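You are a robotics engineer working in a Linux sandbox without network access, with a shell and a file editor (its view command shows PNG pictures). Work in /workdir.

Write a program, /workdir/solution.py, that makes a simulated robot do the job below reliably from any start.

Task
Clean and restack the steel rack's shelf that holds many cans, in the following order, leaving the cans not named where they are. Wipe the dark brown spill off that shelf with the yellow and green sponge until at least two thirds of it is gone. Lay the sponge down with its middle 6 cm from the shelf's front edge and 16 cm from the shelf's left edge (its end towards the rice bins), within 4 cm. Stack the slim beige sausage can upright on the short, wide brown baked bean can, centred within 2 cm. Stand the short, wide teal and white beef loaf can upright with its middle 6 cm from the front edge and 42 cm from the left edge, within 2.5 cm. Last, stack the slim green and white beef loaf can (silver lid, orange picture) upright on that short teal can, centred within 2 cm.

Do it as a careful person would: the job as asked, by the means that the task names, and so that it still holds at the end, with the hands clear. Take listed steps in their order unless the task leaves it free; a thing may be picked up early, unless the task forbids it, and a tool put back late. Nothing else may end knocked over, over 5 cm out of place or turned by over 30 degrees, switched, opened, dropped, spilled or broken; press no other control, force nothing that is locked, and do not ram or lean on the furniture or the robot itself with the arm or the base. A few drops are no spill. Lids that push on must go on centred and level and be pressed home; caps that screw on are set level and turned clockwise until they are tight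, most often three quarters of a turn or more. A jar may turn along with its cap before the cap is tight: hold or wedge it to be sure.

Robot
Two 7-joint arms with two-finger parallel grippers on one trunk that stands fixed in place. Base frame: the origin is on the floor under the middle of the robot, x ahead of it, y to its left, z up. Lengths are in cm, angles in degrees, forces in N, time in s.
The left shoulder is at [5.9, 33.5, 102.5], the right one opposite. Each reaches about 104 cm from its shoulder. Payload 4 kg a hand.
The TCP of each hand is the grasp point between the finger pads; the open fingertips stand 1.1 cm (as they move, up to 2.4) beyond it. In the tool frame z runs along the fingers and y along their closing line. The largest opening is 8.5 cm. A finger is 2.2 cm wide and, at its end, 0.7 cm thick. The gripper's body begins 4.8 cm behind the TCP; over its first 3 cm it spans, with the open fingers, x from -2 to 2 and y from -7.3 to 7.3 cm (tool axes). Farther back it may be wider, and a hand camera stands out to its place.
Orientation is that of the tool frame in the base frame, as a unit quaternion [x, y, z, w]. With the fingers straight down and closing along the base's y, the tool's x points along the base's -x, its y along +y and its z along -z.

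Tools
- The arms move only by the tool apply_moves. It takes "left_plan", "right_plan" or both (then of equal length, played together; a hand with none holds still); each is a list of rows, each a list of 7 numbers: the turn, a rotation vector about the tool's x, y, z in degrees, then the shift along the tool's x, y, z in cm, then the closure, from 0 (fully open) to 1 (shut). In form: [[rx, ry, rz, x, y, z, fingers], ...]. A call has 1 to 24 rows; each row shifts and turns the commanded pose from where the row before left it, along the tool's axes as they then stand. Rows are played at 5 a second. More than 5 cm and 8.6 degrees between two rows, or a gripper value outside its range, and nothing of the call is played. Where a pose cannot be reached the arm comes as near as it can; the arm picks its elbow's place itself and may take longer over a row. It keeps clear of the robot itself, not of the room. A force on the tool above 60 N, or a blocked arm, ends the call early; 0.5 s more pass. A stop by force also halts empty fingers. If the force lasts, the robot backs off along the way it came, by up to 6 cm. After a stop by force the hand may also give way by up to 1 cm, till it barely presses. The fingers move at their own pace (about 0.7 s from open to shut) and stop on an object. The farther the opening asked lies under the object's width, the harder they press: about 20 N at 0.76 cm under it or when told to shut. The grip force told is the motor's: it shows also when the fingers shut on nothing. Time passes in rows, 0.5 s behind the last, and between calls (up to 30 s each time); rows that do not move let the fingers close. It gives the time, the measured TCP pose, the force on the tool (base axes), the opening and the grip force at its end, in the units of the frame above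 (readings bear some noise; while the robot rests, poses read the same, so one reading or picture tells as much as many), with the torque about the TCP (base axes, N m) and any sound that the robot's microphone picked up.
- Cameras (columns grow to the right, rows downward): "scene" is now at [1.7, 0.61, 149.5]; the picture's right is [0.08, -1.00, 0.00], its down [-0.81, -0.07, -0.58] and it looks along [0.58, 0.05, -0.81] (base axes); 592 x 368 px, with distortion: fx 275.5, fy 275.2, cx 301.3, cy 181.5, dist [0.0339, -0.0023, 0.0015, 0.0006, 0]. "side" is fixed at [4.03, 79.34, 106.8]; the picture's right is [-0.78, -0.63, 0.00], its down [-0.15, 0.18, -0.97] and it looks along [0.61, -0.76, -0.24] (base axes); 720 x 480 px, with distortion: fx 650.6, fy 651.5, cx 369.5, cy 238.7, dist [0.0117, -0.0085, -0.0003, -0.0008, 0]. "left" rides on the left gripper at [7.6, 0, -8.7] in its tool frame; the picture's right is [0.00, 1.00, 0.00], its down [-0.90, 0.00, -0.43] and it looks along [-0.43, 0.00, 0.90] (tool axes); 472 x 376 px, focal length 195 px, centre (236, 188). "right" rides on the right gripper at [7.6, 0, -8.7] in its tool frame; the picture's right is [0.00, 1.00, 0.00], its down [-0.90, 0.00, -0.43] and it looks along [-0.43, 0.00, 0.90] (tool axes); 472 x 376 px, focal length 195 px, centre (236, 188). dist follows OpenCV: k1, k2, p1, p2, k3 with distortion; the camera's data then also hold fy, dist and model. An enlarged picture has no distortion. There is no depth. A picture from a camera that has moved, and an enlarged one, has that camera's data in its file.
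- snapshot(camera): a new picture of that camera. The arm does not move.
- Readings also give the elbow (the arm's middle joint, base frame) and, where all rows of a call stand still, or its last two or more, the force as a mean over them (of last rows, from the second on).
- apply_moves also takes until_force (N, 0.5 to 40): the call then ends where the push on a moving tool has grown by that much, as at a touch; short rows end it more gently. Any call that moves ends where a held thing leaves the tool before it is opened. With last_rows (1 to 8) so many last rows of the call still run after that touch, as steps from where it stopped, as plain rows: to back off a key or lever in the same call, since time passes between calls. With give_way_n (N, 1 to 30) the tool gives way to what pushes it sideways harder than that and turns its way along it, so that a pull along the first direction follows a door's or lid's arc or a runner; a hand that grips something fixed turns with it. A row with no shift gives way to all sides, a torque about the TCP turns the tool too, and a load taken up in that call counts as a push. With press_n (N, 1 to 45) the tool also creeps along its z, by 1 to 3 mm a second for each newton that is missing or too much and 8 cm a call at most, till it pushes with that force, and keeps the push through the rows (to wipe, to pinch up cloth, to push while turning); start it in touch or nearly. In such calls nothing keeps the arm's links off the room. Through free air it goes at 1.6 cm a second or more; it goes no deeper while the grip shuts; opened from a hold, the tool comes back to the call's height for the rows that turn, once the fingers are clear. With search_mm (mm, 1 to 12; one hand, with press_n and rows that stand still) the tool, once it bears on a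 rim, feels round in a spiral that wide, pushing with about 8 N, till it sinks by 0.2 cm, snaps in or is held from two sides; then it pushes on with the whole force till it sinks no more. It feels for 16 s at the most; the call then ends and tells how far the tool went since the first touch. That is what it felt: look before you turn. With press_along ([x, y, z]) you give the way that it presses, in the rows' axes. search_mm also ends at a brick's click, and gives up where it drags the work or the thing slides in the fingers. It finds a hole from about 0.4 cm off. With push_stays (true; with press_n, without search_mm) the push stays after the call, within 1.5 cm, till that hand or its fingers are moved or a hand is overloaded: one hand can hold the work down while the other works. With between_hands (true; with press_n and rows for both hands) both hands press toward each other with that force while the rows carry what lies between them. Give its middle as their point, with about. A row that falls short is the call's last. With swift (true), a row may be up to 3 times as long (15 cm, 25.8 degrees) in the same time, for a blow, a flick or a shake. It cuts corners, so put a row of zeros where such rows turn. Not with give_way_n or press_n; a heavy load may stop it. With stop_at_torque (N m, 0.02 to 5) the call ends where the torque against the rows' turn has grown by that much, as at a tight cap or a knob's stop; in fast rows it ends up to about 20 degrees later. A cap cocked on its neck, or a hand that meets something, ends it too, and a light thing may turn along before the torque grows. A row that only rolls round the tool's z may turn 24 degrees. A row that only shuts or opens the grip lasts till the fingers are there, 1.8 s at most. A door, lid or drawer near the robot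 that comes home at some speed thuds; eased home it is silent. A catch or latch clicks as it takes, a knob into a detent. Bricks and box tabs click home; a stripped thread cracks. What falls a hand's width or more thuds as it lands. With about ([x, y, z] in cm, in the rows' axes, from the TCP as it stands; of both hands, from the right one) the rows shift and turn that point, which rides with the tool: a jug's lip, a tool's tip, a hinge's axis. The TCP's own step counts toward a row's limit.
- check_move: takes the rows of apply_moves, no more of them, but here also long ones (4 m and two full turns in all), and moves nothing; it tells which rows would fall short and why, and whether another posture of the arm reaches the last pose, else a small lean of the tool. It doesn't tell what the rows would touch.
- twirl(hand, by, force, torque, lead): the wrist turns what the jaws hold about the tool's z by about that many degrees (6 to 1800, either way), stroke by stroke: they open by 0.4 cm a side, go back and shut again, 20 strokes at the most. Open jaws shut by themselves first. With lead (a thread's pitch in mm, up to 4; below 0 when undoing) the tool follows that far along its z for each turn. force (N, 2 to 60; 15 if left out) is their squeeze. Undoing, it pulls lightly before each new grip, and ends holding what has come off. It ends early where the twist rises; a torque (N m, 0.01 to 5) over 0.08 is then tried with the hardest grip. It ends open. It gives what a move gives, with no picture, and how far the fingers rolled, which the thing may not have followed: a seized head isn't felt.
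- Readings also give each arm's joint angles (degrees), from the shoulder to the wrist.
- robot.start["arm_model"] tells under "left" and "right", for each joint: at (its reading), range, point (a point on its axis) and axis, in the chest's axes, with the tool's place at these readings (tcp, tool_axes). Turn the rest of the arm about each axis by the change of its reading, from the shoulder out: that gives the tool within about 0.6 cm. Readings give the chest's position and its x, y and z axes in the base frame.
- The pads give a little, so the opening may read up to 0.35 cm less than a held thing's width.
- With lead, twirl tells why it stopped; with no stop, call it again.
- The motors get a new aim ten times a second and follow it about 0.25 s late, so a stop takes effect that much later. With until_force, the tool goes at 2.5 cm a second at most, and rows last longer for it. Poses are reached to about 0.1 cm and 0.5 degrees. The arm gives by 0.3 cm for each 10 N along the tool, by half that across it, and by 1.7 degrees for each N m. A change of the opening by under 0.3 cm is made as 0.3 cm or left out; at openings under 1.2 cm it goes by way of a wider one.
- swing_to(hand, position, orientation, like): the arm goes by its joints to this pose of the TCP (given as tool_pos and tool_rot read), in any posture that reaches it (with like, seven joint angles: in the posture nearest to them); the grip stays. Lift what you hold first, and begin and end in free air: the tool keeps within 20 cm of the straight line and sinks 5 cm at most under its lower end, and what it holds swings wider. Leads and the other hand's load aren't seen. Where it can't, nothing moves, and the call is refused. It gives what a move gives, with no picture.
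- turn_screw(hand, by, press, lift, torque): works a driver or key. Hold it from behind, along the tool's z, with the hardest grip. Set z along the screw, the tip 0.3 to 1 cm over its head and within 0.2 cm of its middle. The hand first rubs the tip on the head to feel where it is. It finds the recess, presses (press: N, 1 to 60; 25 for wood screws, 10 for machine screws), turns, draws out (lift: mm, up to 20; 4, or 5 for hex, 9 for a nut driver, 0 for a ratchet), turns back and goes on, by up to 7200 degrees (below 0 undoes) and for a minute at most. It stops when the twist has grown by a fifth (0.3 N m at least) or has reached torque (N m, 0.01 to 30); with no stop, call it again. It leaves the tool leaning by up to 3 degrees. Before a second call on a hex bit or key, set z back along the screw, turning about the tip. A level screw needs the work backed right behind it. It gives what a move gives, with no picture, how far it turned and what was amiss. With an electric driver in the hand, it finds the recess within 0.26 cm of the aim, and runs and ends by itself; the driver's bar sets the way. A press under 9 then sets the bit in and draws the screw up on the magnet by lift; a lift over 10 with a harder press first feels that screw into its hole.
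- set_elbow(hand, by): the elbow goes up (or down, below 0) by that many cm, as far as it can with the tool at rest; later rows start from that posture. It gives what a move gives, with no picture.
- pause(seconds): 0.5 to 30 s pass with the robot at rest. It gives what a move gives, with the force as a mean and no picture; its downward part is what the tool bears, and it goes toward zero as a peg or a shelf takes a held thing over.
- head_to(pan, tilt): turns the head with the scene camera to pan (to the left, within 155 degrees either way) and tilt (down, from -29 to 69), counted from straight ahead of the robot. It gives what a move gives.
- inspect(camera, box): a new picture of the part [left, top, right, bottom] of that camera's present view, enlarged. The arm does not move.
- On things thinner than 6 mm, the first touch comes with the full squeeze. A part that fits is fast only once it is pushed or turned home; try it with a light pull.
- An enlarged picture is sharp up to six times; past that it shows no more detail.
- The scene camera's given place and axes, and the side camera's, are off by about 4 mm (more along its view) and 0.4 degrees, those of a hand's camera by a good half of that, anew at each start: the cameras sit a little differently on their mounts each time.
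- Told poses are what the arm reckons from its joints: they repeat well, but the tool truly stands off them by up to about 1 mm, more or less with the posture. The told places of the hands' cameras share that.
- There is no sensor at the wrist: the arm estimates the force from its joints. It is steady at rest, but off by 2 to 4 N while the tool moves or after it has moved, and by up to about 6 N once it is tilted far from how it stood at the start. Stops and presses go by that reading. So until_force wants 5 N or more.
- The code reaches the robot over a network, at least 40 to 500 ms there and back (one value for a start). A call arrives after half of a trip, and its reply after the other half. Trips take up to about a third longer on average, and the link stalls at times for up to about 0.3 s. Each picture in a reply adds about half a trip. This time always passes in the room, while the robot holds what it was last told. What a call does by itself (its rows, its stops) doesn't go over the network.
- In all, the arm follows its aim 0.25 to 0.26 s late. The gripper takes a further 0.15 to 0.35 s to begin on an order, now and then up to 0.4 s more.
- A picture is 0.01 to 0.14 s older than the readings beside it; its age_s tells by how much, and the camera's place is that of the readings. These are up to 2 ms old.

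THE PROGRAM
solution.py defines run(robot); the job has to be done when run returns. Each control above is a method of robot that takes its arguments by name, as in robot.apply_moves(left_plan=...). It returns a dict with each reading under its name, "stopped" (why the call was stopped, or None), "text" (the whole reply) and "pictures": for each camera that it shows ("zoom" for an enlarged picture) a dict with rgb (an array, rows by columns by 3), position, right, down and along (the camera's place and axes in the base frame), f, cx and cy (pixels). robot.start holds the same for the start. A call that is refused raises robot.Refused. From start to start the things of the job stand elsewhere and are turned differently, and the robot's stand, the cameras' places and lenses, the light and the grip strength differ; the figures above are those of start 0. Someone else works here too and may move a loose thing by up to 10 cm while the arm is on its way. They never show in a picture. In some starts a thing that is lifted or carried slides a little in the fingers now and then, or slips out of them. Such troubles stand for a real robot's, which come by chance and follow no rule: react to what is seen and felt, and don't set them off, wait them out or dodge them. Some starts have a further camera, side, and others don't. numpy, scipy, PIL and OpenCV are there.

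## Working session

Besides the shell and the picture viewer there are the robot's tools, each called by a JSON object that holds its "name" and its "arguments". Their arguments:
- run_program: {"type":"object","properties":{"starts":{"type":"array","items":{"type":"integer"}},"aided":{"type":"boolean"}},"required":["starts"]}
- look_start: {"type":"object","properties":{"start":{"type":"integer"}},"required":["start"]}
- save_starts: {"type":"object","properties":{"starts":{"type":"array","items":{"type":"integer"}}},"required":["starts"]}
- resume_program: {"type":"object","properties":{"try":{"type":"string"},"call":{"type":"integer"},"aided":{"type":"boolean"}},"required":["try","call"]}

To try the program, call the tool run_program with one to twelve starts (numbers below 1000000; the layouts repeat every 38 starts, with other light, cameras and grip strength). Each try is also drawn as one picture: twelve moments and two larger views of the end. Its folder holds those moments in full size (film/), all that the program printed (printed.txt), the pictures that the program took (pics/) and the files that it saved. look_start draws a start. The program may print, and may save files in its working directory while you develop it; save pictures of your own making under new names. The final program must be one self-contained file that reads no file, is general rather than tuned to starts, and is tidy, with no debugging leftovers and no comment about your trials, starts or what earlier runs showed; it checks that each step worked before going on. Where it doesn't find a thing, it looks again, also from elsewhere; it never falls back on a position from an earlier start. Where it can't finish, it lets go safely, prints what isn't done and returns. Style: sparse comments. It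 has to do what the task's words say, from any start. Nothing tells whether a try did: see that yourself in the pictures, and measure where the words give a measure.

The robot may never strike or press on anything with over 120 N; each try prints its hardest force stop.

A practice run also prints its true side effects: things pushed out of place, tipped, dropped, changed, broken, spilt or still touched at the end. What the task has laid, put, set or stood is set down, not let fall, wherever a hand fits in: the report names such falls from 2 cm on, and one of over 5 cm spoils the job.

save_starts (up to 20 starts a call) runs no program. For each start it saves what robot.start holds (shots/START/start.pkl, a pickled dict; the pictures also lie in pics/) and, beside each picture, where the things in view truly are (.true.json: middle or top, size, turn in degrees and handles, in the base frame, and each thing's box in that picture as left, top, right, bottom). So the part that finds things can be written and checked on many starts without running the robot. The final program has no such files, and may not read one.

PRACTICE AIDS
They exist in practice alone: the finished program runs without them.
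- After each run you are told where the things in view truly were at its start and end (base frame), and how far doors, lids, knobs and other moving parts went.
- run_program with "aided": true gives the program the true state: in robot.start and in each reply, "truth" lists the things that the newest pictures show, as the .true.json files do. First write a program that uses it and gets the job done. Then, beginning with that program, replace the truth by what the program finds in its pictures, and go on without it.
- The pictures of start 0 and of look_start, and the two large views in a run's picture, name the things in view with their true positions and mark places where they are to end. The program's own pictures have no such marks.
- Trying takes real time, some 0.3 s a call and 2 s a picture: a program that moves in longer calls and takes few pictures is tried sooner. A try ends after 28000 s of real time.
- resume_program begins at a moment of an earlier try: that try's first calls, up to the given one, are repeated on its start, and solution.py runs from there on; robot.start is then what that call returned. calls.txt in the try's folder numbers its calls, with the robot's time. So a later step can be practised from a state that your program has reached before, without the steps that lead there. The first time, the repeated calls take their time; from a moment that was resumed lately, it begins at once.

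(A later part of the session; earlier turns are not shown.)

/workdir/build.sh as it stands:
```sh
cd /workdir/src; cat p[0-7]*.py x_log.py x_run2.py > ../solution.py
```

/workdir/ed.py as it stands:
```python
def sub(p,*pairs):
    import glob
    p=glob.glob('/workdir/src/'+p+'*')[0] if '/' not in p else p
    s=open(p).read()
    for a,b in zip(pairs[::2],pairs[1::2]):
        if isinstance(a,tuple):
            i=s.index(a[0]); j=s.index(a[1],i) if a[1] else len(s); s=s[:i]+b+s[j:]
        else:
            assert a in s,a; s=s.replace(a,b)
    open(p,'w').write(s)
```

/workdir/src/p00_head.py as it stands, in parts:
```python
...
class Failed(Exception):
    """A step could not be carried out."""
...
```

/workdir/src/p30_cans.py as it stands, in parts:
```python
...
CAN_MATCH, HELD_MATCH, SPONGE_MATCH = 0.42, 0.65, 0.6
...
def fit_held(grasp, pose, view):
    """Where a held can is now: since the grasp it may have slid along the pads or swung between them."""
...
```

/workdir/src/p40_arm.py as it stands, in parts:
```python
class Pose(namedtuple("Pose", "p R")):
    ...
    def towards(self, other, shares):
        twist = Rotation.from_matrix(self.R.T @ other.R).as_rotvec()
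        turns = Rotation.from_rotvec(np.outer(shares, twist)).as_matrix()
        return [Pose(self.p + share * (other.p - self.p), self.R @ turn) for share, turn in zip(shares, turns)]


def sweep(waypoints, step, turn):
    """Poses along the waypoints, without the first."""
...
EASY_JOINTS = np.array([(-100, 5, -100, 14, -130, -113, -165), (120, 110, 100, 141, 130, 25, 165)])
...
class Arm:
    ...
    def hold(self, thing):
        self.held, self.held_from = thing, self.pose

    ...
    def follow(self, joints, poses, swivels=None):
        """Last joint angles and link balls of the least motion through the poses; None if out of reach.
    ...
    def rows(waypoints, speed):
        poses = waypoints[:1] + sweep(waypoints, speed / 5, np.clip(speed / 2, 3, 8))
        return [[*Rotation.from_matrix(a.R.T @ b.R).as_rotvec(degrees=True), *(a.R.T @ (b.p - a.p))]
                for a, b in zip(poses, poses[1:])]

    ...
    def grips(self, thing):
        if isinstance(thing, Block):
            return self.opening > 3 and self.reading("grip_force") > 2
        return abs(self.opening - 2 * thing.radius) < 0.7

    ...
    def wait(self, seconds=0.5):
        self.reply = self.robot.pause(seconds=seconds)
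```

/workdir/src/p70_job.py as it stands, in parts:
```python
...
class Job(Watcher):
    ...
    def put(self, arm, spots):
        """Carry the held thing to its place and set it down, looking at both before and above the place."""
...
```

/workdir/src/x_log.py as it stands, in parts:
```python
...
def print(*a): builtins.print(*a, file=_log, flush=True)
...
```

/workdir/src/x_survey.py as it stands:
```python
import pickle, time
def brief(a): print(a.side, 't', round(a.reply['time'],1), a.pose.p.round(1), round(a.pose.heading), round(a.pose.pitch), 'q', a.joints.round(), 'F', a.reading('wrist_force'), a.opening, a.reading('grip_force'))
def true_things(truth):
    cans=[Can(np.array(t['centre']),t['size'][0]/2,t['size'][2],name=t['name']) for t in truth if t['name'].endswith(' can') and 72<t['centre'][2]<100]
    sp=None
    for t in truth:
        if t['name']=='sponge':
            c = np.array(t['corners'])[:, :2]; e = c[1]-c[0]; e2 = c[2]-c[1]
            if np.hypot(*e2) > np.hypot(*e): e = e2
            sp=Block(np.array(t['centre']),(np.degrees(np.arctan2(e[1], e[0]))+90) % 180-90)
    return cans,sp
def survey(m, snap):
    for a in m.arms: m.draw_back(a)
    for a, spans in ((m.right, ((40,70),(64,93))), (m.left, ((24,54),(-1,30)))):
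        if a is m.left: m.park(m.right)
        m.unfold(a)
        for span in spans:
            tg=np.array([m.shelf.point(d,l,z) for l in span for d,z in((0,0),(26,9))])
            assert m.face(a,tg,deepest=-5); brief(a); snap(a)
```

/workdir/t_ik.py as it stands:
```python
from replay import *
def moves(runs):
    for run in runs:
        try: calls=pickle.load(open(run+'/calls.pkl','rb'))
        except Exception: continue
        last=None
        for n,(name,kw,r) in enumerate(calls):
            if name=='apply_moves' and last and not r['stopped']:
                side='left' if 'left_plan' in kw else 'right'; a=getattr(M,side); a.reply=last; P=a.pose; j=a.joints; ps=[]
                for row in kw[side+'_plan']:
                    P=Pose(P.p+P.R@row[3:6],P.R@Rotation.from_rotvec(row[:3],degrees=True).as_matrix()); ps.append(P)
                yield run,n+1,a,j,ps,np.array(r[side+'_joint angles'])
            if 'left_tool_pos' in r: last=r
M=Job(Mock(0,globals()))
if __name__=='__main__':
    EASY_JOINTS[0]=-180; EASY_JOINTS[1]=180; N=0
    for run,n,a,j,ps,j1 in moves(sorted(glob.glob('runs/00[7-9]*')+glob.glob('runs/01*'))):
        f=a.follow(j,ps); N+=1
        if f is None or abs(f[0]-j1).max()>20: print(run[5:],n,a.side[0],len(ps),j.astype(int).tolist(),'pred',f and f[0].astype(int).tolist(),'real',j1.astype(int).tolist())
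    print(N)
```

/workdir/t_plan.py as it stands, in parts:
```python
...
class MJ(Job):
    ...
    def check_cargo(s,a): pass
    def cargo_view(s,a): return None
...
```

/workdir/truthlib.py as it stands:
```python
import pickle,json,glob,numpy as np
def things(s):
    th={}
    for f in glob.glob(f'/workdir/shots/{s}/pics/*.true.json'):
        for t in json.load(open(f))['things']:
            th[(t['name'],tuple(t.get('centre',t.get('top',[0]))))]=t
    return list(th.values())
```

```bash
cd /workdir && cat > t_ik3.py <<'E'
from t_ik import *
EASY_JOINTS[0]=-180; EASY_JOINTS[1]=180
u=[];o=[]
for run,n,a,j,ps,j1 in moves(sorted(glob.glob('runs/01*'))):
    if n<=4: continue
    js=[j]
    for p in ps:
        f=a.follow(js[-1],[p])
        if f is None: break
        js.append(f[0])
    else:
        js=np.array(js); st=abs(np.diff(js,axis=0)).max(0)
        if abs(j[5]-42)<2 and abs(j[4])<5: u.append(st)
        else:
            if js[:,5].max()>-18: print(run[5:],n,len(ps),'j6max',js[:,5].max().round(),'step5',st[4].round(),js[0,4:].round(),js[-1,4:].round(),j1[4:].round())
            if st[5]>11: o.append((st[5].round(),st[4].round(),abs(js[-1]-j1).max().round()))
print(np.max(u,0),np.median(u,0)); print(np.array(o).tolist())
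E
python t_ik3.py | cut -c1-600 | awk 'NR%2==0' | tail -50; cat mock.py t_plan.py
```

```text
010_start16 33 6 j6max -16.0 step5 12.0 [ 20. -16.  17.] [-44. -44.   8.] [-42. -41.   6.]
010_start18 32 2 j6max 13.0 step5 0.0 [-59.  12. -20.] [-58.  13. -20.] [-58.  12. -20.]
010_start2 39 20 j6max -17.0 step5 6.0 [-39. -29.  14.] [-33. -31.  11.] [-33. -31.  12.]
010_start20 40 20 j6max -9.0 step5 2.0 [-26. -25.  -6.] [-22. -28.  -6.] [-22. -28.  -7.]
010_start24 52 24 j6max -0.0 step5 3.0 [-27. -23.   2.] [-28. -23.   3.] [-26. -24.   1.]
010_start24 61 24 j6max -16.0 step5 3.0 [-23. -27.   2.] [-37. -21.   5.] [-38. -21.   5.]
010_start5 29 5 j6max 24.0 step5 0.0 [-54.  23. 111.] [-55.  20. 113.] [-54.  20. 113.]
010_start5 32 2 j6max 22.0 step5 0.0 [-54.  20. 113.] [-54.  22. 111.] [-53.  21. 110.]
010_start9 30 24 j6max 16.0 step5 7.0 [ 62. -27. -28.] [-36.  16. -41.] [-34.  16. -43.]
010_start9 32 7 j6max 24.0 step5 12.0 [-33.  24. -46.] [ 20. -25. -12.] [ 18. -24.  -9.]
010_start9 41 3 j6max -9.0 step5 0.0 [-17.  -9. -15.] [-17. -11. -15.] [-17. -12. -15.]
010_start9 43 24 j6max 11.0 step5 1.0 [-18. -11. -15.] [-19. -11. -13.] [-18. -11. -15.]
010_start9 45 1 j6max -9.0 step5 0.0 [-18.  -9. -14.] [-18.  -9. -14.] [-18.  -9. -14.]
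011_start1 28 7 j6max -14.0 step5 2.0 [ -7. -19. -10.] [ -9. -16. -11.] [ -8. -15. -11.]
011_start1 31 2 j6max -13.0 step5 0.0 [ -8. -15. -11.] [ -8. -13. -10.] [ -8. -13. -10.]
011_start1 35 3 j6max -14.0 step5 0.0 [-22. -14. -11.] [-22. -16. -12.] [-21. -16. -12.]
011_start1 37 24 j6max 9.0 step5 2.0 [-22. -15. -11.] [-23. -15. -10.] [-22. -15. -11.]
011_start1 45 11 j6max -13.0 step5 2.0 [-22. -13. -10.] [  1. -25.  -9.] [  1. -25.  -9.]
011_start18 32 2 j6max -11.0 step5 1.0 [-70. -13.  12.] [-73. -11.  14.] [-73. -11.  14.]
011_start4 29 7 j6max 43.0 step5 1.0 [  65.   43. -134.] [  68.   38. -136.] [  68.   38. -136.]
011_start4 32 2 j6max 38.0 step5 0.0 [  68.   38. -136.] [  67.   38. -134.] [  67.   38. -134.]
011_start4 41 5 j6max 41.0 step5 0.0 [  67.   37. -136.] [  66.   41. -139.] [  66.   40. -138.]
011_start5 30 5 j6max 16.0 step5 0.0 [-57.  16. 111.] [-58.  12. 115.] [-57.  11. 115.]
011_start5 33 2 j6max 13.0 step5 0.0 [-57.  11. 114.] [-57.  13. 112.] [-58.  13. 113.]
012_start1 30 7 j6max -14.0 step5 3.0 [ -8. -19.  -9.] [ -9. -16. -10.] [-10. -16. -10.]
012_start1 33 2 j6max -14.0 step5 0.0 [-10. -15. -10.] [-10. -14.  -9.] [-10. -14.  -9.]
012_start1 37 3 j6max -14.0 step5 0.0 [-24. -14. -10.] [-23. -16. -11.] [-23. -16. -11.]
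012_start1 39 24 j6max 8.0 step5 2.0 [-22. -16. -10.] [-23. -17.  -9.] [-22. -16. -10.]
012_start1 47 11 j6max -14.0 step5 2.0 [-23. -14. -10.] [  1. -25.  -9.] [  0. -25.  -9.]
012_start18 32 2 j6max -10.0 step5 2.0 [-75. -12.  16.] [-77. -10.  18.] [-78. -10.  19.]
012_start4 30 7 j6max 42.0 step5 1.0 [  65.   42. -135.] [  69.   35. -137.] [  71.   36. -138.]
012_start4 33 2 j6max 37.0 step5 0.0 [  70.   36. -137.] [  70.   37. -135.] [  70.   37. -136.]
012_start4 44 5 j6max 39.0 step5 0.0 [  70.   36. -138.] [  69.   39. -141.] [  68.   39. -141.]
012_start6 46 24 j6max -3.0 step5 2.0 [-15. -26. -14.] [-16. -26. -12.] [-16. -26. -13.]
012_start8 37 3 j6max -12.0 step5 0.0 [-18. -12.  -6.] [-18. -14.  -6.] [-18. -14.  -6.]
012_start8 39 24 j6max 6.0 step5 2.0 [-18. -15.  -7.] [-19. -15.  -5.] [-19. -14.  -7.]
012_start8 41 1 j6max -12.0 step5 0.0 [-18. -12.  -6.] [-18. -12.  -6.] [-18. -11.  -6.]
[ 2.84  8.04  3.53  2.73  1.56 15.32  1.42] [ 1.11  8.    1.37  2.69  0.6  15.25  0.54]
"""kinematic stand-in for the robot"""
import pickle,numpy as np
from truthlib import things
class Mock:
    class Refused(Exception): pass
    def __init__(s,seed,G):
        s.G=G; s.start=pickle.load(open(f'/workdir/shots/{seed}/start.pkl','rb')); s.start['truth']=things(seed)
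        s.state={k:v for k,v in s.start.items() if k!='pictures'}; s.arms={k:G['Arm'](s,k) for k in('left','right')}; s.calls=0; s.hook=None; s.log=[]
    def apply_moves(s,left_plan=None,right_plan=None,**kw):
        G=s.G; Rotation=G['Rotation']; s.calls+=1; s.state['stopped']=None
        for side,plan in (('left',left_plan),('right',right_plan)):
            if not plan: continue
            assert len(plan)<=24
            a=s.arms[side]; a.reply=s.state; pose=a.pose; q=a.joints
            for row in plan:
                assert np.linalg.norm(row[3:6])<=5 and (np.linalg.norm(row[:3])<=8.6 or (np.linalg.norm(row[:2])<1e-6 and abs(row[2])<=24)),row
                pose=G['Pose'](pose.p+pose.R@row[3:6],pose.R@Rotation.from_rotvec(row[:3],degrees=True).as_matrix())
                for _ in range(8):
                    now,P,X=a.forward(q); e=np.r_[pose.p-now.p,30*Rotation.from_matrix(pose.R@now.R.T).as_rotvec()]
                    if e@e<1e-4: break
                    J=np.vstack([np.cross(X,now.p-P).T,30*X.T]); q=np.clip(q+np.degrees(J.T@np.linalg.solve(J@J.T+np.eye(6),e)),*a.limits.T)
                now=a.forward(q)[0]
                s.state.update({side+'_tool_pos':now.p,side+'_tool_rot':Rotation.from_matrix(now.R).as_quat(),side+'_joint angles':q,side+'_opening':8.5*(1-row[6])})
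                s.state['time']+=0.2
                if s.hook and s.hook(side,now,row,kw): break
            s.log.append((side,q))
        s.state['time']+=0.8
        return dict(s.state)
    def pause(s,seconds): s.state['time']+=seconds; return dict(s.state)
    def head_to(s,**k): return dict(s.state)
    def put(s,side,q):
        now=s.arms[side].forward(q)[0]
        s.state.update({side+'_tool_pos':now.p,side+'_tool_rot':s.G['Rotation'].from_matrix(now.R).as_quat(),side+'_joint angles':q,'stopped':None}); s.state['time']+=2; s.calls+=1
        return dict(s.state)
    def swing_to(s,hand,position,orientation,like): return s.put(hand,np.array(like))
    def set_elbow(s,hand,by):
        a=s.arms[hand]; a.reply=s.state; q=a.joints; z=a.forward(q)[1][3,2]; pose=a.pose
        for q3 in np.linspace(q[2],0,30)[1:]:
            f=a.follow(q,[pose],[q3])
            if f is None: break
            q=f[0]
            if a.forward(q)[1][3,2]>z+by-0.2: break
        return s.put(hand,q)
import sys,time,glob,traceback
from mock import *
for f in sorted(glob.glob('src/p[0-7]*.py'))+['src/x_survey.py']: exec(compile(open(f).read(),f,'exec'))
np.set_printoptions(precision=0,suppress=True,linewidth=200)
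NM={'sau':SAUSAGE,'bak':BEANS,'fam':TEAL,'sma':GREEN}
def all_things(s,sh,rng):
    cans,sp=true_things(things(s)); cans=[replace(c,name=NM[c.name[:3]]) for c in cans if c.name[:3] in NM]
    for n,d,l in ((SAUSAGE,11.2,69.8),(TEAL,14.5,76.7),(GREEN,16,30),(BEANS,16,57)):
        if n not in [c.name for c in cans]: cans.append(Can(sh.point(d,l,CAN_SIZES[n][1]/2),*CAN_SIZES[n],name=n))
    for d,l in ((17.3,41.4),(23.4,35),(22.9,19.1),(24.1,46),(16.7,6.5),(23.6,73.2),(23.3,10.9)): cans.append(Can(sh.point(d,l,4.4),2.7,8.8))
    cans.append(Can(sh.point(24.2,86.7,2.9),2.8,5.8)); note=''
    if rng:
        t=(cans[:4]+[sp])[rng.integers(5)]; p=t.middle.copy()
        for _ in range(200):
            t.middle=p+rng.uniform(4,10)*level(rng.uniform(0,360)); L=sh.local(t.outline())
            if L[:,0].min()>0.3 and L[:,0].max()<29 and L[:,1].min()>3.5 and L[:,1].max()<88.5 and min(o.distance(t.outline()).min() for o in cans+[sp] if o is not t)>1.5 and t.distance(sh.point(6,42,2))>4.5: break
        else: t.middle=p
        note=f'{t.name[:5]}{sh.local(t.middle)[:2]}'
    return cans,sp,note
class MJ(Job):
    def locate_shelf(s): s.shelf=s.T[0]
    def hand_view(s,arm,**k): return namedtuple('V','eye')(arm.pose.place(arm.lens))
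    def head_view(s): return None
    def take_stock(s,v): s.cans,s.sponge=(s.cans,s.sponge) if s.cans else s.T[1:3]; s.ev.append(f'v{len(v)}')
    def look_round(s): s.survey(); s.spill=s.stained=np.linalg.norm(s.shelf.grid(.25)-s.shelf.point(6,42),axis=-1)<3.5
    def glance(s,a): return []
    def check_cargo(s,a): pass
    def cargo_view(s,a): return None
    def make_room(s,p): s.ev.append('ROOM'); super().make_room(p)
    def release(s,a,t,w): s.ev.append('>%.0f,%.0f'%tuple(s.shelf.local(t.middle)[:2])); super().release(a,t,w)
    def park(s,a): s.ev.append('P'+a.side[0]); super().park(a)
    def reach(s,n,mp):
        r=super().reach(n,mp); p=r[2]; g=p.moves[-1]
        s.ev.append(f'{n[:2]}{r[0].side[0].upper()}{g.heading:.0f}/{g.pitch:.0f}'+(f'<{p.moves[1].heading:.0f},{apart(p.moves[1].p,p.moves[2].p):.0f}' if p.opening<4 else '' if p.opening>8 else 'n')); return r
Failed.__init__=lambda s,t:(Exception.__init__(s,t),m.ev.append('!'+str(t).replace('no free way','')[:28]))[0]
refine_shelf=lambda v,s:s
confirm=lambda v,c:True
stains=lambda v,sh,t:(np.zeros(sh.grid(.25).shape[:2],bool),True)
Arm.grips=lambda s,t:True
def td(s,d): s.move(s.pose.shifted(-d*UP)); return True
Arm.touch_down=td
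if __name__=='__main__':
  for s in map(int,sys.argv[1:]):
    R=Mock(s%38,globals()); top=[t for t in things(s%38) if t['name']=='rack can shelf'][0]['top']; m=MJ(R); sh=Shelf(top[0]-15,top[1]+46)
    m.T=(sh,*all_things(s%38,sh,np.random.default_rng(s) if s>37 else None)); m.ev=[]; t=time.time(); m.ATTEMPTS=4
    try:
        m.work()
        res='ok'
    except Failed as e: res='FAIL '+str(e)
    print(s,int(sh.corner[0]+.1),m.T[3],res,' '.join(m.ev),'%.0fs %.0fs'%(time.time()-t,R.state['time']),flush=True)
```

```bash
cd /workdir && python - <<'E'
from ed import sub
sub('p40',('    @staticmethod\n    def rows','        return [[*Rotation'),'''    def rows(self, waypoints, speed):
        """Rows along the waypoints; where a joint would have to twist fast they are shorter, or the elbow swings."""
        poses, joints = waypoints[:1], self.joints
        for pose in sweep(waypoints, speed / 5, np.clip(speed / 2, 3, 8)):
            before, joints = joints, (self.follow(joints, [pose]) or [joints])[0]
            count = int(np.abs(joints - before)[::2].max() / JOINT_STEP) + 1
            poses += poses[-1].towards(pose, np.arange(1, count + 1) / count)
''','FOLDED_JOINTS =','JOINT_STEP = 9.0\nFOLDED_JOINTS =','-113, -165), (120, 110, 100, 141, 130, 25, 165)','-113, -100), (120, 110, 100, 141, 130, 25, 100)')
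sub('p70',('    def check_cargo','    def put('),'''    def check_cargo(self, arm):
        """Note how a can now sits in the fingers, and make sure that the load is still held."""
        if isinstance(arm.held, Can) and arm.grips(arm.held):
            fit = fit_held(self.grasp, arm.pose, self.cargo_view(arm))
            if fit.match > HELD_MATCH:
                arm.hold(fit)
            else:
                arm.wait()
        if not arm.grips(arm.held):
            raise Failed(f"the {arm.held.name} slipped")

''')
E
(python t_plan.py $(seq 0 2 37) > /tmp/a.txt &  python t_plan.py $(seq 1 2 37) > /tmp/b.txt; wait); sort -n /tmp/a.txt /tmp/b.txt | cut -c1-150
```

```text
0 60  ok Pr v6 spL55/42<0,0 spL10/45 >6,16 saR-24/13 >16,60 teR0/20 >6,42 grL-12/13 >6,42 v4 23s 169s
1 65  ok Pr v6 spL3/45 >6,16 saR-30/13 >16,58 teR0/20 >6,42 grL-12/13 >6,42 v4 13s 148s
2 60  ok Pr v6 spL40/45 >6,16 saR-30/13 >18,58 teR0/20 >6,42 grL-12/13 >6,42 v4 13s 160s
3 60  ok Pr v6 spL58/35<18,0 spL37/45 >6,16 saR-30/13 >17,57 teR0/20 >6,42 grL-18/13 >6,42 v4 14s 167s
4 65  ok Pr v6 spL52/32 >6,16 saR-30/13 >16,56 teR0/20 >6,42 grL-12/13 >6,42 v4 14s 162s
5 70  ok Pr v6 spL-35/45 >6,16 saR-24/13 >16,60 teR0/20 >6,42 grL-12/13 >6,42 v4 14s 157s
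6 60  ok Pr v6 spL64/32 >6,16 saR-30/13 >17,60 teR0/20 >6,42 grL-12/13 >6,42 v4 20s 146s
7 55  ok Pr v6 spL66/32 >6,16 saR-36/13 >18,58 teR0/20 >6,42 grL-12/13 >6,42 v4 14s 162s
8 70  ok Pr v6 spL1/45 >6,16 saR-30/13 >17,59 teR0/20 >6,42 grL-12/13 >6,42 v4 23s 151s
9 70  ok Pr v6 spL46/42<-24,0 spL-6/45 >6,16 saR-24/13 >14,58 teR0/20 >6,42 grL-12/13 >6,42 v4 17s 168s
10 60  ok Pr v6 spL34/50<-36,0 spL-20/45 >6,16 saR-36/13 >16,56 teR0/20 >6,42 grL-12/13 >6,42 v4 17s 177s
11 50  ok Pr v6 spL59/38 >6,16 saR-24/13 >16,61 teR0/20 >6,42 grL-12/13 >6,42 v3 20s 169s
12 50  ok Pr v6 spL31/50<-24,0 spL-19/45 >6,16 saR-24/13 >16,60 teR0/20 >6,42 grL-12/13 >6,42 v4 17s 200s
13 70  ok Pr v6 spL8/45 >6,16 saR-30/13 >18,59 teR0/20 >6,42 grL-12/13 >6,42 v4 24s 151s
14 65  ok Pr v6 spL34/50<-36,0 spL-2/45 >6,16 saR-24/13 >16,60 teR0/20 >6,42 grL-12/13 >6,42 v4 26s 165s
15 60  ok Pr v6 spL25/50<-30,0 spL-8/45 >6,16 saR-24/13 >16,60 teR0/20 >6,42 grL-12/13 >6,42 v4 24s 171s
16 55  ok Pr v6 spL68/32 >6,16 saR-30/13 >17,59 teR0/20 >6,42 grL-12/13 >6,42 v4 13s 166s
17 70  ok Pr v6 spL24/45 >6,16 saR-30/13 >16,55 teR0/20 >6,42 grL-12/13 >6,42 v4 13s 151s
18 65  ok Pr v6 spL31/35<-24,0 spL-14/38 >6,16 saR-24/13 >16,60 teR0/20 >6,42 grL-12/13 >6,42 v4 16s 167s
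19 70  ok Pr v6 spL-52/45 >6,16 saR-36/13 >15,56 teR0/20 >6,42 grL-12/13 >6,42 v4 13s 153s
20 60  ok Pr v6 spL29/45 >6,16 saR-30/13 >14,52 teR0/20 >6,42 grL-12/13 >6,42 v4 12s 154s
21 50  ok Pr v6 spL28/50<-42,0 spL-31/45 >6,16 saR-30/13 >17,57 teR0/20 >6,42 grL-12/13 >6,42 v3 21s 179s
22 60  ok Pr v6 spL43/50<-12,0 spL3/45 >6,16 saR-30/13 >15,56 teR0/20 >6,42 grL-12/13 >6,42 v4 16s 168s
23 65  ok Pr v6 spL34/50<-36,0 spL3/45 >6,16 saR-30/13 >16,58 teR0/20 >6,42 grL-12/13 >6,42 v4 15s 168s
24 65  ok Pr v6 spL-4/35<66,6 spL30/45 >6,16 saR-24/13 >16,60 teR0/20 >6,42 grL-12/13 >6,42 v4 25s 178s
25 65  ok Pr v6 spL64/35<-6,3 spL-3/45 >6,16 saR-30/13 >15,57 teR0/20 >6,42 grL-24/13 >6,42 v4 15s 162s
26 70  ok Pr v6 spL3/45 >6,16 saR-24/13 >14,58 teR0/20 >6,42 grL-12/13 >6,42 v4 20s 153s
27 70  ok Pr v6 spL56/38 >6,16 saR-30/13 >17,60 teR0/20 >6,42 grL-12/13 >6,42 v4 12s 147s
28 65  ok Pr v6 spL69/32 >6,16 saR-30/13 >16,58 teR0/20 >6,42 grL-12/13 >6,42 v4 19s 147s
29 55  ok Pr v6 spL28/50<-42,0 spL-16/45 >6,16 saR-36/13 >16,56 teR0/20 >6,42 grL-12/13 >6,42 v4 17s 180s
30 60  ok Pr v6 spL-7/45 >6,16 saR-36/13 >17,57 teR0/20 >6,42 grL-12/13 >6,42 v4 13s 161s
31 50  ok Pr v6 spL-28/35<42,0 spL0/45 >6,16 saR-18/13 >14,60 teR0/20 >6,42 grL-12/13 >6,42 v3 28s 178s
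32 65  ok Pr v6 spL69/32 >6,16 saR-30/13 >14,56 teR0/20 >6,42 grL-12/13 >6,42 v4 14s 154s
33 65  ok Pr v6 spL41/38 >6,16 saR-30/13 >15,57 teR0/20 >6,42 grL-12/13 >6,42 v4 13s 153s
34 65  ok Pr v6 spL43/45 >6,16 saR-36/13 >18,59 teR0/20 >6,42 grL-12/13 >6,42 v4 20s 154s
35 65  ok Pr v6 spL20/45 >6,16 saR-24/13 >16,60 teR0/20 >6,42 grL-12/13 >6,42 v4 19s 153s
36 65  ok Pr v6 spL64/32 >6,16 saR-24/13 >14,59 teR0/20 >6,42 grL-12/13 >6,42 v4 13s 155s
37 70  ok Pr v6 spL4/45 >6,16 saR-30/13 >14,56 teR0/20 >6,42 grL-12/13 >6,42 v4 13s 149s
```

```bash
cd /workdir && sh build.sh && cat ev.py
```

```text
"""compact outcome of dev runs"""
import sys,pickle,re,numpy as np
from truthlib import things
np.set_printoptions(precision=1,suppress=True,linewidth=200)
for run in sys.argv[1:]:
    L=open(run+'/log.txt').read().split('\n'); s=int(run.split('start')[1]); top=[t for t in things(s%38) if t['name']=='rack can shelf'][0]['top']; F,Y=top[0]-15,top[1]+46
    o=[]; n=0; first=True; held=False
    for l in L:
        m=re.match(r'  #(\d+)',l)
        if m:
            n=int(m[1])
            if 'stopped' in l and 'as much as' not in l: o.append(f'#{n} STOP')
        elif l.startswith('STEP'): o.append('|'+l.split()[1][:2])
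        elif l.startswith('    STOCK'):
            k=re.search(r'(\d+) views (\d+) cans',l); nm=re.findall(r'(\w+) +(-?\d\.\d\d)/(-?\d\.\d\d)',l)
            o.append(f'S{k[1]}:{k[2]}'+(' '+' '.join(f'{a[0]}{b[1:]}/{c}' for a,b,c in sorted(nm)) if first else '' if len(nm)==4 else ''.join(a[0] for a,_,_ in nm))); first=False
        elif 'WIPED' in l: o.append('W%.0f/%.0f'%(float(l.split()[1]),float(l.split()[3])))
        elif 'TROUBLE' in l and 'print' not in l: o.append(f'#{n}!'+l[12:].replace('stopped in row','')[:48])
        elif 'GONE' in l: o.append(f'#{n} v'+l.split()[2]+' GONE '+re.search(r"\[\((.*)\)\]",l)[1][:60])
        elif 'held fit' in l:
            v=[np.array(x.split(),float) for x in re.findall(r'\[([^\]]*)\]',l)]; mt=float(l.split()[2])
            if np.linalg.norm(v[0])>.7 or np.linalg.norm(v[3])>.5 or mt<1.0: o.append(f'#{n}H{mt}{v[0]}e{v[3]}')
    print(run[5:],f'F{F:.0f}',' '.join(o))
```

{"name": "run_program", "arguments": {"starts": [4,5,24,14,19,21,27,28], "aided": true}}

```text
start 4: the program ran to its end; ended at 226 s after 123 calls; force stops 0; side effects: none; picture: runs/013_start4/film.png
truly, at the start (base frame, cm): sponge middle [75.6, 36.8, 73.8]; rack can shelf top [80.1, 9.1, 72.2], turned -90.0 degrees; sausage can middle [76.3, -14.8, 76.6], turned -54.0 degrees; baked bean can middle [81.0, -0.8, 75.9], turned -177.0 degrees; family size beef loaf can middle [79.6, -21.7, 76.1], turned -116.0 degrees; small beef loaf can middle [82.0, 24.5, 76.6], turned -82.0 degrees
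truly, at the end (base frame, cm): sponge middle [70.2, 39.0, 73.8]; rack can shelf top [80.1, 9.1, 72.2], turned -90.0 degrees; sausage can middle [81.0, -0.9, 84.1], turned -10.0 degrees; baked bean can middle [81.0, -0.8, 75.9], turned -177.0 degrees; family size beef loaf can middle [70.8, 13.1, 76.1], turned -100.0 degrees; small beef loaf can middle [70.8, 13.1, 84.4], turned -82.0 degrees; tomato sardine can middle [81.8, 48.6, 76.6], turned 21.0 degrees; green pea can middle [82.4, 13.7, 76.6], turned -61.0 degrees; brine sardine can middle [88.0, 35.9, 76.6], turned -41.0 degrees; mixed pea can middle [88.7, -18.2, 76.6], turned -68.0 degrees; soy sauce sardine can middle [88.5, 20.1, 76.6], turned -53.0 degrees; chilli sardine can middle [88.4, 44.1, 76.6], turned -83.0 degrees; tuna can middle [89.3, -31.7, 75.1], turned -121.0 degrees; soy sauce pouch middle [68.0, -8.2, 47.7], turned -90.0 degrees; brine sardine can middle [89.2, 9.0, 76.6], turned -49.0 degrees; vermicelli pack middle [67.8, 48.5, 50.1], turned 0.0 degrees
truly, parts that move: red rice glass lid turns from 0 (shut) to 122 (open) degrees: -0 at the start, -0 to -0 on the way, -0 at the end

start 5: the program ran to its end; ended at 239 s after 126 calls; force stops 0; side effects: none; picture: runs/013_start5/film.png
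truly, at the start (base frame, cm): sponge middle [75.6, 34.2, 73.8]; rack can shelf top [85.1, 4.0, 72.2], turned -90.0 degrees; sausage can middle [81.3, -19.8, 76.6], turned -54.0 degrees; baked bean can middle [86.0, -10.2, 75.9], turned -60.0 degrees; family size beef loaf can middle [84.6, -26.7, 76.1], turned -116.0 degrees; small beef loaf can middle [87.0, 19.5, 76.6], turned -82.0 degrees; scoop well glass lid middle [23.9, 71.3, 80.0], turned to -0.0 degrees (shut 0.0, open 122.0); red rice glass lid middle [64.0, 71.4, 80.0], turned to -0.0 degrees (shut 0.0, open 122.0); empty sticky rice well lid middle [23.9, 102.4, 89.9], turned to -0.0 degrees (shut 0.0, open 80.0)
truly, at the end (base frame, cm): sponge middle [75.5, 33.9, 73.8]; rack can shelf top [85.1, 4.0, 72.2], turned -90.0 degrees; sausage can middle [86.1, -10.2, 84.1], turned -27.0 degrees; baked bean can middle [86.0, -10.2, 75.9], turned -60.0 degrees; family size beef loaf can middle [76.1, 8.0, 76.1], turned -100.0 degrees; small beef loaf can middle [76.0, 8.0, 84.4], turned -81.0 degrees; tomato sardine can middle [86.8, 43.5, 76.6], turned 21.0 degrees; green pea can middle [87.4, 8.6, 76.6], turned -61.0 degrees; brine sardine can middle [93.0, 30.9, 76.6], turned -41.0 degrees; mixed pea can middle [93.7, -23.2, 76.6], turned -68.0 degrees; soy sauce sardine can middle [93.5, 15.0, 76.6], turned -53.0 degrees; tuna can middle [94.3, -36.7, 75.1], turned -121.0 degrees; chilli sardine can middle [93.4, 39.1, 76.6], turned -83.0 degrees; brine sardine can middle [94.2, 4.0, 76.6], turned -49.0 degrees; vermicelli pack middle [72.8, 43.5, 50.1], turned 0.0 degrees; stick broom middle [88.4, -47.3, 49.5], turned -99.0 degrees
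truly, parts that move: scoop well glass lid turns from 0 (shut) to 122 (open) degrees: -0 at the start, -0 to -0 on the way, -0 at the end; red rice glass lid turns from 0 (shut) to 122 (open) degrees: -0 at the start, -0 to -0 on the way, -0 at the end; empty sticky rice well lid turns from 0 (shut) to 80 (open) degrees: -0 at the start, -0 to -0 on the way, -0 at the end

start 24: the program ran to its end; ended at 318 s after 149 calls; force stops 0; side effects: none; picture: runs/013_start24/film.png
truly, at the start (base frame, cm): sponge middle [68.1, 48.6, 73.8]; rack can shelf top [80.1, 9.0, 72.2], turned -90.0 degrees; sausage can middle [76.3, -14.8, 76.6], turned -54.0 degrees; baked bean can middle [81.1, -5.2, 75.9], turned -60.0 degrees; family size beef loaf can middle [79.6, -21.7, 76.1], turned -116.0 degrees; small beef loaf can middle [82.0, 24.5, 76.6], turned -82.0 degrees
truly, at the end (base frame, cm): sponge middle [70.3, 38.9, 73.8]; rack can shelf top [80.1, 9.0, 72.2], turned -90.0 degrees; sausage can middle [80.9, -5.1, 84.1], turned -23.0 degrees; baked bean can middle [81.0, -5.2, 75.9], turned -60.0 degrees; family size beef loaf can middle [70.8, 12.9, 76.1], turned -100.0 degrees; small beef loaf can middle [70.9, 12.8, 84.4], turned -102.0 degrees; tomato sardine can middle [81.8, 48.5, 76.6], turned 21.0 degrees; brine sardine can middle [88.0, 35.9, 76.6], turned -41.0 degrees; chilli sardine can middle [88.4, 44.1, 76.6], turned -83.0 degrees; mixed pea can middle [88.7, -18.2, 76.6], turned -68.0 degrees; tuna can middle [89.3, -31.7, 75.1], turned -121.0 degrees; vermicelli pack middle [67.8, 48.5, 50.1], turned 0.0 degrees; green pea can middle [82.4, 13.6, 76.6], turned -61.0 degrees; soy sauce sardine can middle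 [88.5, 20.0, 76.6], turned -53.0 degrees; stick broom middle [83.4, -42.3, 49.5], turned -99.0 degrees; red rice glass lid middle [59.0, 76.4, 80.0], turned to -0.0 degrees (shut 0.0, open 122.0)
truly, parts that move: red rice glass lid turns from 0 (shut) to 122 (open) degrees: -0 at the start, -0 to -0 on the way, -0 at the end

start 14: the program ran to its end; ended at 266 s after 149 calls; force stops 0; side effects: none; picture: runs/013_start14/film.png
truly, at the start (base frame, cm): sponge middle [68.6, 28.6, 73.8]; rack can shelf top [80.1, 4.0, 72.2], turned -90.0 degrees; sausage can middle [76.3, -19.8, 76.6], turned -54.0 degrees; baked bean can middle [81.0, -10.2, 75.9], turned -60.0 degrees; family size beef loaf can middle [79.6, -26.7, 76.1], turned -116.0 degrees; small beef loaf can middle [82.0, 19.5, 76.6], turned -82.0 degrees; tomato mackerel can middle [86.6, 0.8, 110.8], turned -85.0 degrees
truly, at the end (base frame, cm): sponge middle [70.2, 33.9, 73.8]; rack can shelf top [80.1, 4.0, 72.2], turned -90.0 degrees; sausage can middle [80.9, -10.3, 84.1], turned -50.0 degrees; baked bean can middle [81.1, -10.2, 75.9], turned -60.0 degrees; family size beef loaf can middle [71.0, 8.1, 76.1], turned -99.0 degrees; small beef loaf can middle [70.8, 8.1, 84.4], turned -82.0 degrees; tomato sardine can middle [81.8, 43.5, 76.6], turned 21.0 degrees; green pea can middle [82.4, 8.6, 76.6], turned -61.0 degrees; brine sardine can middle [88.0, 30.9, 76.6], turned -41.0 degrees; soy sauce sardine can middle [88.5, 15.0, 76.6], turned -53.0 degrees; chilli sardine can middle [88.4, 39.1, 76.6], turned -83.0 degrees; vermicelli pack middle [67.8, 43.5, 50.1], turned 0.0 degrees; brine sardine can middle [89.2, 4.0, 76.6], turned -49.0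 degrees; mixed pea can middle [88.7, -23.2, 76.6], turned -68.0 degrees; soy sauce pouch middle [68.0, -13.2, 47.7], turned -90.0 degrees; cane vinegar pouch middle [67.8, -3.6, 47.5], turned -90.0 degrees
truly, parts that move: scoop well glass lid turns from 0 (shut) to 122 (open) degrees: -0 at the start, -0 to -0 on the way, -0 at the end; red rice glass lid turns from 0 (shut) to 122 (open) degrees: -0 at the start, -0 to -0 on the way, -0 at the end

start 19: the program ran to its end; ended at 248 s after 126 calls; force stops 0; side effects: none; picture: runs/013_start19/film.png
truly, at the start (base frame, cm): sponge middle [73.7, 16.9, 73.8]; rack can shelf top [85.0, -1.0, 72.2], turned -90.0 degrees; sausage can middle [81.3, -24.8, 76.6], turned -54.0 degrees; baked bean can middle [85.0, -11.4, 75.9], turned -179.0 degrees; family size beef loaf can middle [84.6, -31.7, 76.1], turned -116.0 degrees; small beef loaf can middle [87.0, 14.5, 76.6], turned -82.0 degrees
truly, at the end (base frame, cm): sponge middle [75.1, 28.7, 73.8]; rack can shelf top [85.0, -1.0, 72.2], turned -90.0 degrees; sausage can middle [84.9, -11.4, 84.1], turned -19.0 degrees; baked bean can middle [85.0, -11.4, 75.9], turned -179.0 degrees; family size beef loaf can middle [75.9, 2.8, 76.1], turned -107.0 degrees; small beef loaf can middle [75.9, 2.8, 84.4], turned -82.0 degrees; green pea can middle [87.4, 3.6, 76.6], turned -61.0 degrees; tomato sardine can middle [86.8, 38.5, 76.6], turned 21.0 degrees; brine sardine can middle [93.0, 25.9, 76.6], turned -41.0 degrees; mixed pea can middle [93.7, -28.2, 76.6], turned -68.0 degrees; soy sauce sardine can middle [93.5, 10.0, 76.6], turned -53.0 degrees; chilli sardine can middle [93.4, 34.1, 76.6], turned -83.0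 degrees; tuna can middle [94.3, -41.7, 75.1], turned -121.0 degrees; brine sardine can middle [94.2, -1.0, 76.6], turned -49.0 degrees; soy sauce pouch middle [73.0, -18.2, 47.7], turned -90.0 degrees; vermicelli pack middle [72.8, 38.5, 50.1], turned 0.0 degrees
truly, parts that move: scoop well glass lid turns from 0 (shut) to 122 (open) degrees: -0 at the start, -0 to -0 on the way, -0 at the end; red rice glass lid turns from 0 (shut) to 122 (open) degrees: -0 at the start, -0 to -0 on the way, -0 at the end

start 21: the program ran to its end; ended at 311 s after 179 calls; force stops 0; side effects: none; picture: runs/013_start21/film.png
truly, at the start (base frame, cm): sponge middle [55.0, 19.9, 73.8]; rack can shelf top [65.1, 4.1, 72.2], turned -90.0 degrees; sausage can middle [61.3, -19.8, 76.6], turned -54.0 degrees; baked bean can middle [67.2, -7.4, 75.9], turned 2.0 degrees; family size beef loaf can middle [64.6, -26.7, 76.1], turned -116.0 degrees; small beef loaf can middle [67.0, 19.5, 76.6], turned -82.0 degrees; tomato mackerel can middle [71.6, 0.8, 110.8], turned -85.0 degrees; radio volume knob middle [62.1, 17.8, 143.8], turned to 0.0 degrees (shut 0.0, open 270.0); radio tuning knob middle [62.1, 13.1, 143.8], turned to 0.0 degrees (shut 0.0, open 270.0); mixed pea can middle [73.7, -23.2, 76.6], turned -68.0 degrees; green pea can middle [67.4, 8.7, 76.6], turned -61.0 degrees; radio middle [67.2, 23.0, 147.8], turned -90.0 degrees; brine sardine can middle [74.2, 4.0, 76.6], turned -49.0 degrees; instant noodle cup middle [67.0, -10.0, 142.3], turned -98.0 degrees
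truly, at the end (base frame, cm): sponge middle [55.2, 33.5, 73.8]; rack can shelf top [65.1, 4.1, 72.2], turned -90.0 degrees; sausage can middle [67.2, -7.5, 84.1], turned -105.0 degrees; baked bean can middle [67.2, -7.4, 75.9], turned 2.0 degrees; family size beef loaf can middle [56.1, 7.7, 76.1], turned -100.0 degrees; small beef loaf can middle [55.8, 7.7, 84.4], turned -69.0 degrees; green pea can middle [67.4, 8.7, 76.6], turned -61.0 degrees; mixed pea can middle [73.7, -23.2, 76.6], turned -68.0 degrees; tuna can middle [74.3, -36.7, 75.1], turned -121.0 degrees; soy sauce sardine can middle [73.5, 15.1, 76.6], turned -53.0 degrees; brine sardine can middle [73.0, 30.9, 76.6], turned -41.0 degrees; brine sardine can middle [74.2, 4.0, 76.6], turned -49.0 degrees; tomato sardine can middle [66.8, 43.6, 76.6], turned 21.0 degrees; chilli sardine can middle [73.4, 39.1, 76.6], turned -83.0 degrees; stick broom middle [68.5, -47.3, 49.5], turned -99.0 degrees; ketchup pouch middle [56.6, -22.5, 46.8], turned -85.0 degrees
truly, parts that move: radio volume knob turns from 0 (shut) to 270 (open) degrees: 0 at the start, 0 to 0 on the way, 0 at the end; radio tuning knob turns from 0 (shut) to 270 (open) degrees: 0 at the start, 0 to 0 on the way, 0 at the end; red rice glass lid turns from 0 (shut) to 122 (open) degrees: -0 at the start, -0 to -0 on the way, -0 at the end

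start 27: the program ran to its end; ended at 216 s after 123 calls; force stops 0; side effects: none; picture: runs/013_start27/film.png
truly, at the start (base frame, cm): sponge middle [75.4, 30.9, 73.8]; rack can shelf top [85.0, -1.0, 72.2], turned -90.0 degrees; sausage can middle [81.3, -24.8, 76.6], turned -54.0 degrees; baked bean can middle [87.4, -14.8, 75.9], turned 50.0 degrees; family size beef loaf can middle [84.6, -31.7, 76.1], turned -116.0 degrees; small beef loaf can middle [87.0, 14.5, 76.6], turned -82.0 degrees
truly, at the end (base frame, cm): sponge middle [75.3, 29.2, 73.8]; rack can shelf top [85.0, -1.0, 72.2], turned -90.0 degrees; sausage can middle [87.3, -14.9, 84.1], turned -23.0 degrees; baked bean can middle [87.4, -14.8, 75.9], turned 50.0 degrees; family size beef loaf can middle [76.1, 3.1, 76.1], turned -108.0 degrees; small beef loaf can middle [75.9, 3.2, 84.4], turned -81.0 degrees; tomato sardine can middle [86.8, 38.5, 76.6], turned 21.0 degrees; green pea can middle [87.4, 3.6, 76.6], turned -61.0 degrees; brine sardine can middle [93.0, 25.9, 76.6], turned -41.0 degrees; soy sauce sardine can middle [93.5, 10.0, 76.6], turned -53.0 degrees; chilli sardine can middle [93.4, 34.1, 76.6], turned -83.0 degrees; brine sardine can middle [94.2, -1.0, 76.6], turned -49.0 degrees; vermicelli pack middle [72.8, 38.5, 50.1], turned 0.0 degrees; mixed pea can middle [93.7, -28.2, 76.6], turned -68.0 degrees; soy sauce pouch middle [73.0, -18.2, 47.7], turned -90.0 degrees; cane vinegar pouch middle [72.8, -8.6, 47.5], turned -90.0 degrees
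truly, parts that move: scoop well glass lid turns from 0 (shut) to 122 (open) degrees: -0 at the start, -0 to -0 on the way, -0 at the end; red rice glass lid turns from 0 (shut) to 122 (open) degrees: -0 at the start, -0 to -0 on the way, -0 at the end

start 28: the program ran to its end; ended at 235 s after 138 calls; force stops 0; side effects: none; picture: runs/013_start28/film.png
truly, at the start (base frame, cm): sponge middle [69.2, 28.8, 73.8]; rack can shelf top [80.0, -1.0, 72.2], turned -90.0 degrees; sausage can middle [76.3, -24.8, 76.6], turned -54.0 degrees; baked bean can middle [81.1, -13.1, 75.9], turned 38.0 degrees; family size beef loaf can middle [79.6, -31.7, 76.1], turned -116.0 degrees; small beef loaf can middle [82.0, 14.5, 76.6], turned -82.0 degrees
truly, at the end (base frame, cm): sponge middle [70.7, 29.2, 73.8]; rack can shelf top [80.0, -1.0, 72.2], turned -90.0 degrees; sausage can middle [81.6, -13.1, 84.1], turned -19.0 degrees; baked bean can middle [81.1, -13.1, 75.9], turned 38.0 degrees; family size beef loaf can middle [71.1, 3.0, 76.1], turned -96.0 degrees; small beef loaf can middle [71.1, 3.0, 84.4], turned -81.0 degrees; tomato sardine can middle [81.8, 38.5, 76.6], turned 21.0 degrees; green pea can middle [82.4, 3.6, 76.6], turned -61.0 degrees; brine sardine can middle [88.0, 25.9, 76.6], turned -41.0 degrees; mixed pea can middle [88.7, -28.2, 76.6], turned -68.0 degrees; soy sauce sardine can middle [88.5, 10.0, 76.6], turned -53.0 degrees; chilli sardine can middle [88.4, 34.1, 76.6], turned -83.0 degrees; tuna can middle [89.3, -41.7, 75.1], turned -121.0 degrees; brine sardine can middle [89.2, -1.0, 76.6], turned -49.0 degrees; vermicelli pack middle [67.8, 38.5, 50.1], turned 0.0 degrees; ketchup pouch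 middle [71.6, -27.5, 46.8], turned -85.0 degrees
truly, parts that move: scoop well glass lid turns from 0 (shut) to 122 (open) degrees: -0 at the start, -0 to -0 on the way, -0 at the end; red rice glass lid turns from 0 (shut) to 122 (open) degrees: -0 at the start, -0 to -0 on the way, -0 at the end
```

```bash
cd /workdir && python ev.py runs/013_* | cut -c1-420; sed -i "s#glob.glob('runs/00\[7-9\]\*')+glob.glob('runs/01\*')#sys.argv[1:]#" t_ik.py; python t_ik.py runs/013_* | awk '$2>4' | cut -c1-170; ls runs/013_start4 runs/013_start4/film
```

```text
013_start14 F65 S6:12 b.60/0.13 g.27/-0.00 s.49/0.02 t.43/0.00 W2/33 |sp |sa #65 v16 GONE 'sausage can', [11.3, 69.7, 4.4] S3:12 |te |gr |LL S4:12
013_start19 F70 S6:12 b.60/0.13 g.26/-0.00 s.39/0.01 t.41/0.00 W1/33 |sp |sa |te |gr |LL S4:12
013_start21 F50 S6:12 b.56/0.20 g.22/-0.00 s.42/0.04 t.23/0.00 W1/31 |sp |sa #58 v16 GONE 'sausage can', [11.3, 69.6, 4.4] S3:12 #67!no free way to take the sausage can |RO |sa |sa #97 STOP #97! 6 (right hand): the held thing left the tool; t S3:12 |sa |te |gr |LL S3:12
013_start24 F65 S6:12 b.62/0.14 g.28/-0.00 s.42/0.01 t.47/0.00 W1/34 |sp |sa |te |gr #112 v36 GONE 'green beef loaf can', [16.9, 30.6, 4.4] S3:12 |LL S4:12
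013_start27 F70 S6:12 b.47/0.15 g.27/-0.00 s.51/0.05 t.35/0.00 W2/33 |sp |sa |te |gr |LL S4:12
013_start28 F65 S6:12 b.39/0.12 g.27/-0.00 s.38/0.00 t.32/0.00 W2/33 |sp |sa |te #84H1.11[-0.1 -0.1 -1.9]e[-0.1  0.1  0.1] |gr |sa |LL S4:13
013_start4 F65 S6:12 b.57/0.12 g.29/-0.00 s.39/0.01 t.37/0.00 W1/33 |sp |sa |te |gr |LL S4:12
013_start5 F70 S6:12 b.60/0.14 g.24/-0.00 s.40/0.00 t.48/0.00 W1/34 |sp |sa |te |gr |LL S4:12
runs/013_start4:
calls.pkl
calls.txt
film
film.png
log.txt
pics
printed.txt
rec.pkl
solution.py

runs/013_start4/film:
00_0s.png
01_18s.png
02_30s.png
03_51s.png
04_80s.png
05_93s.png
06_107s.png
07_123s.png
08_146s.png
09_173s.png
10_197s.png
11_226s.png
```

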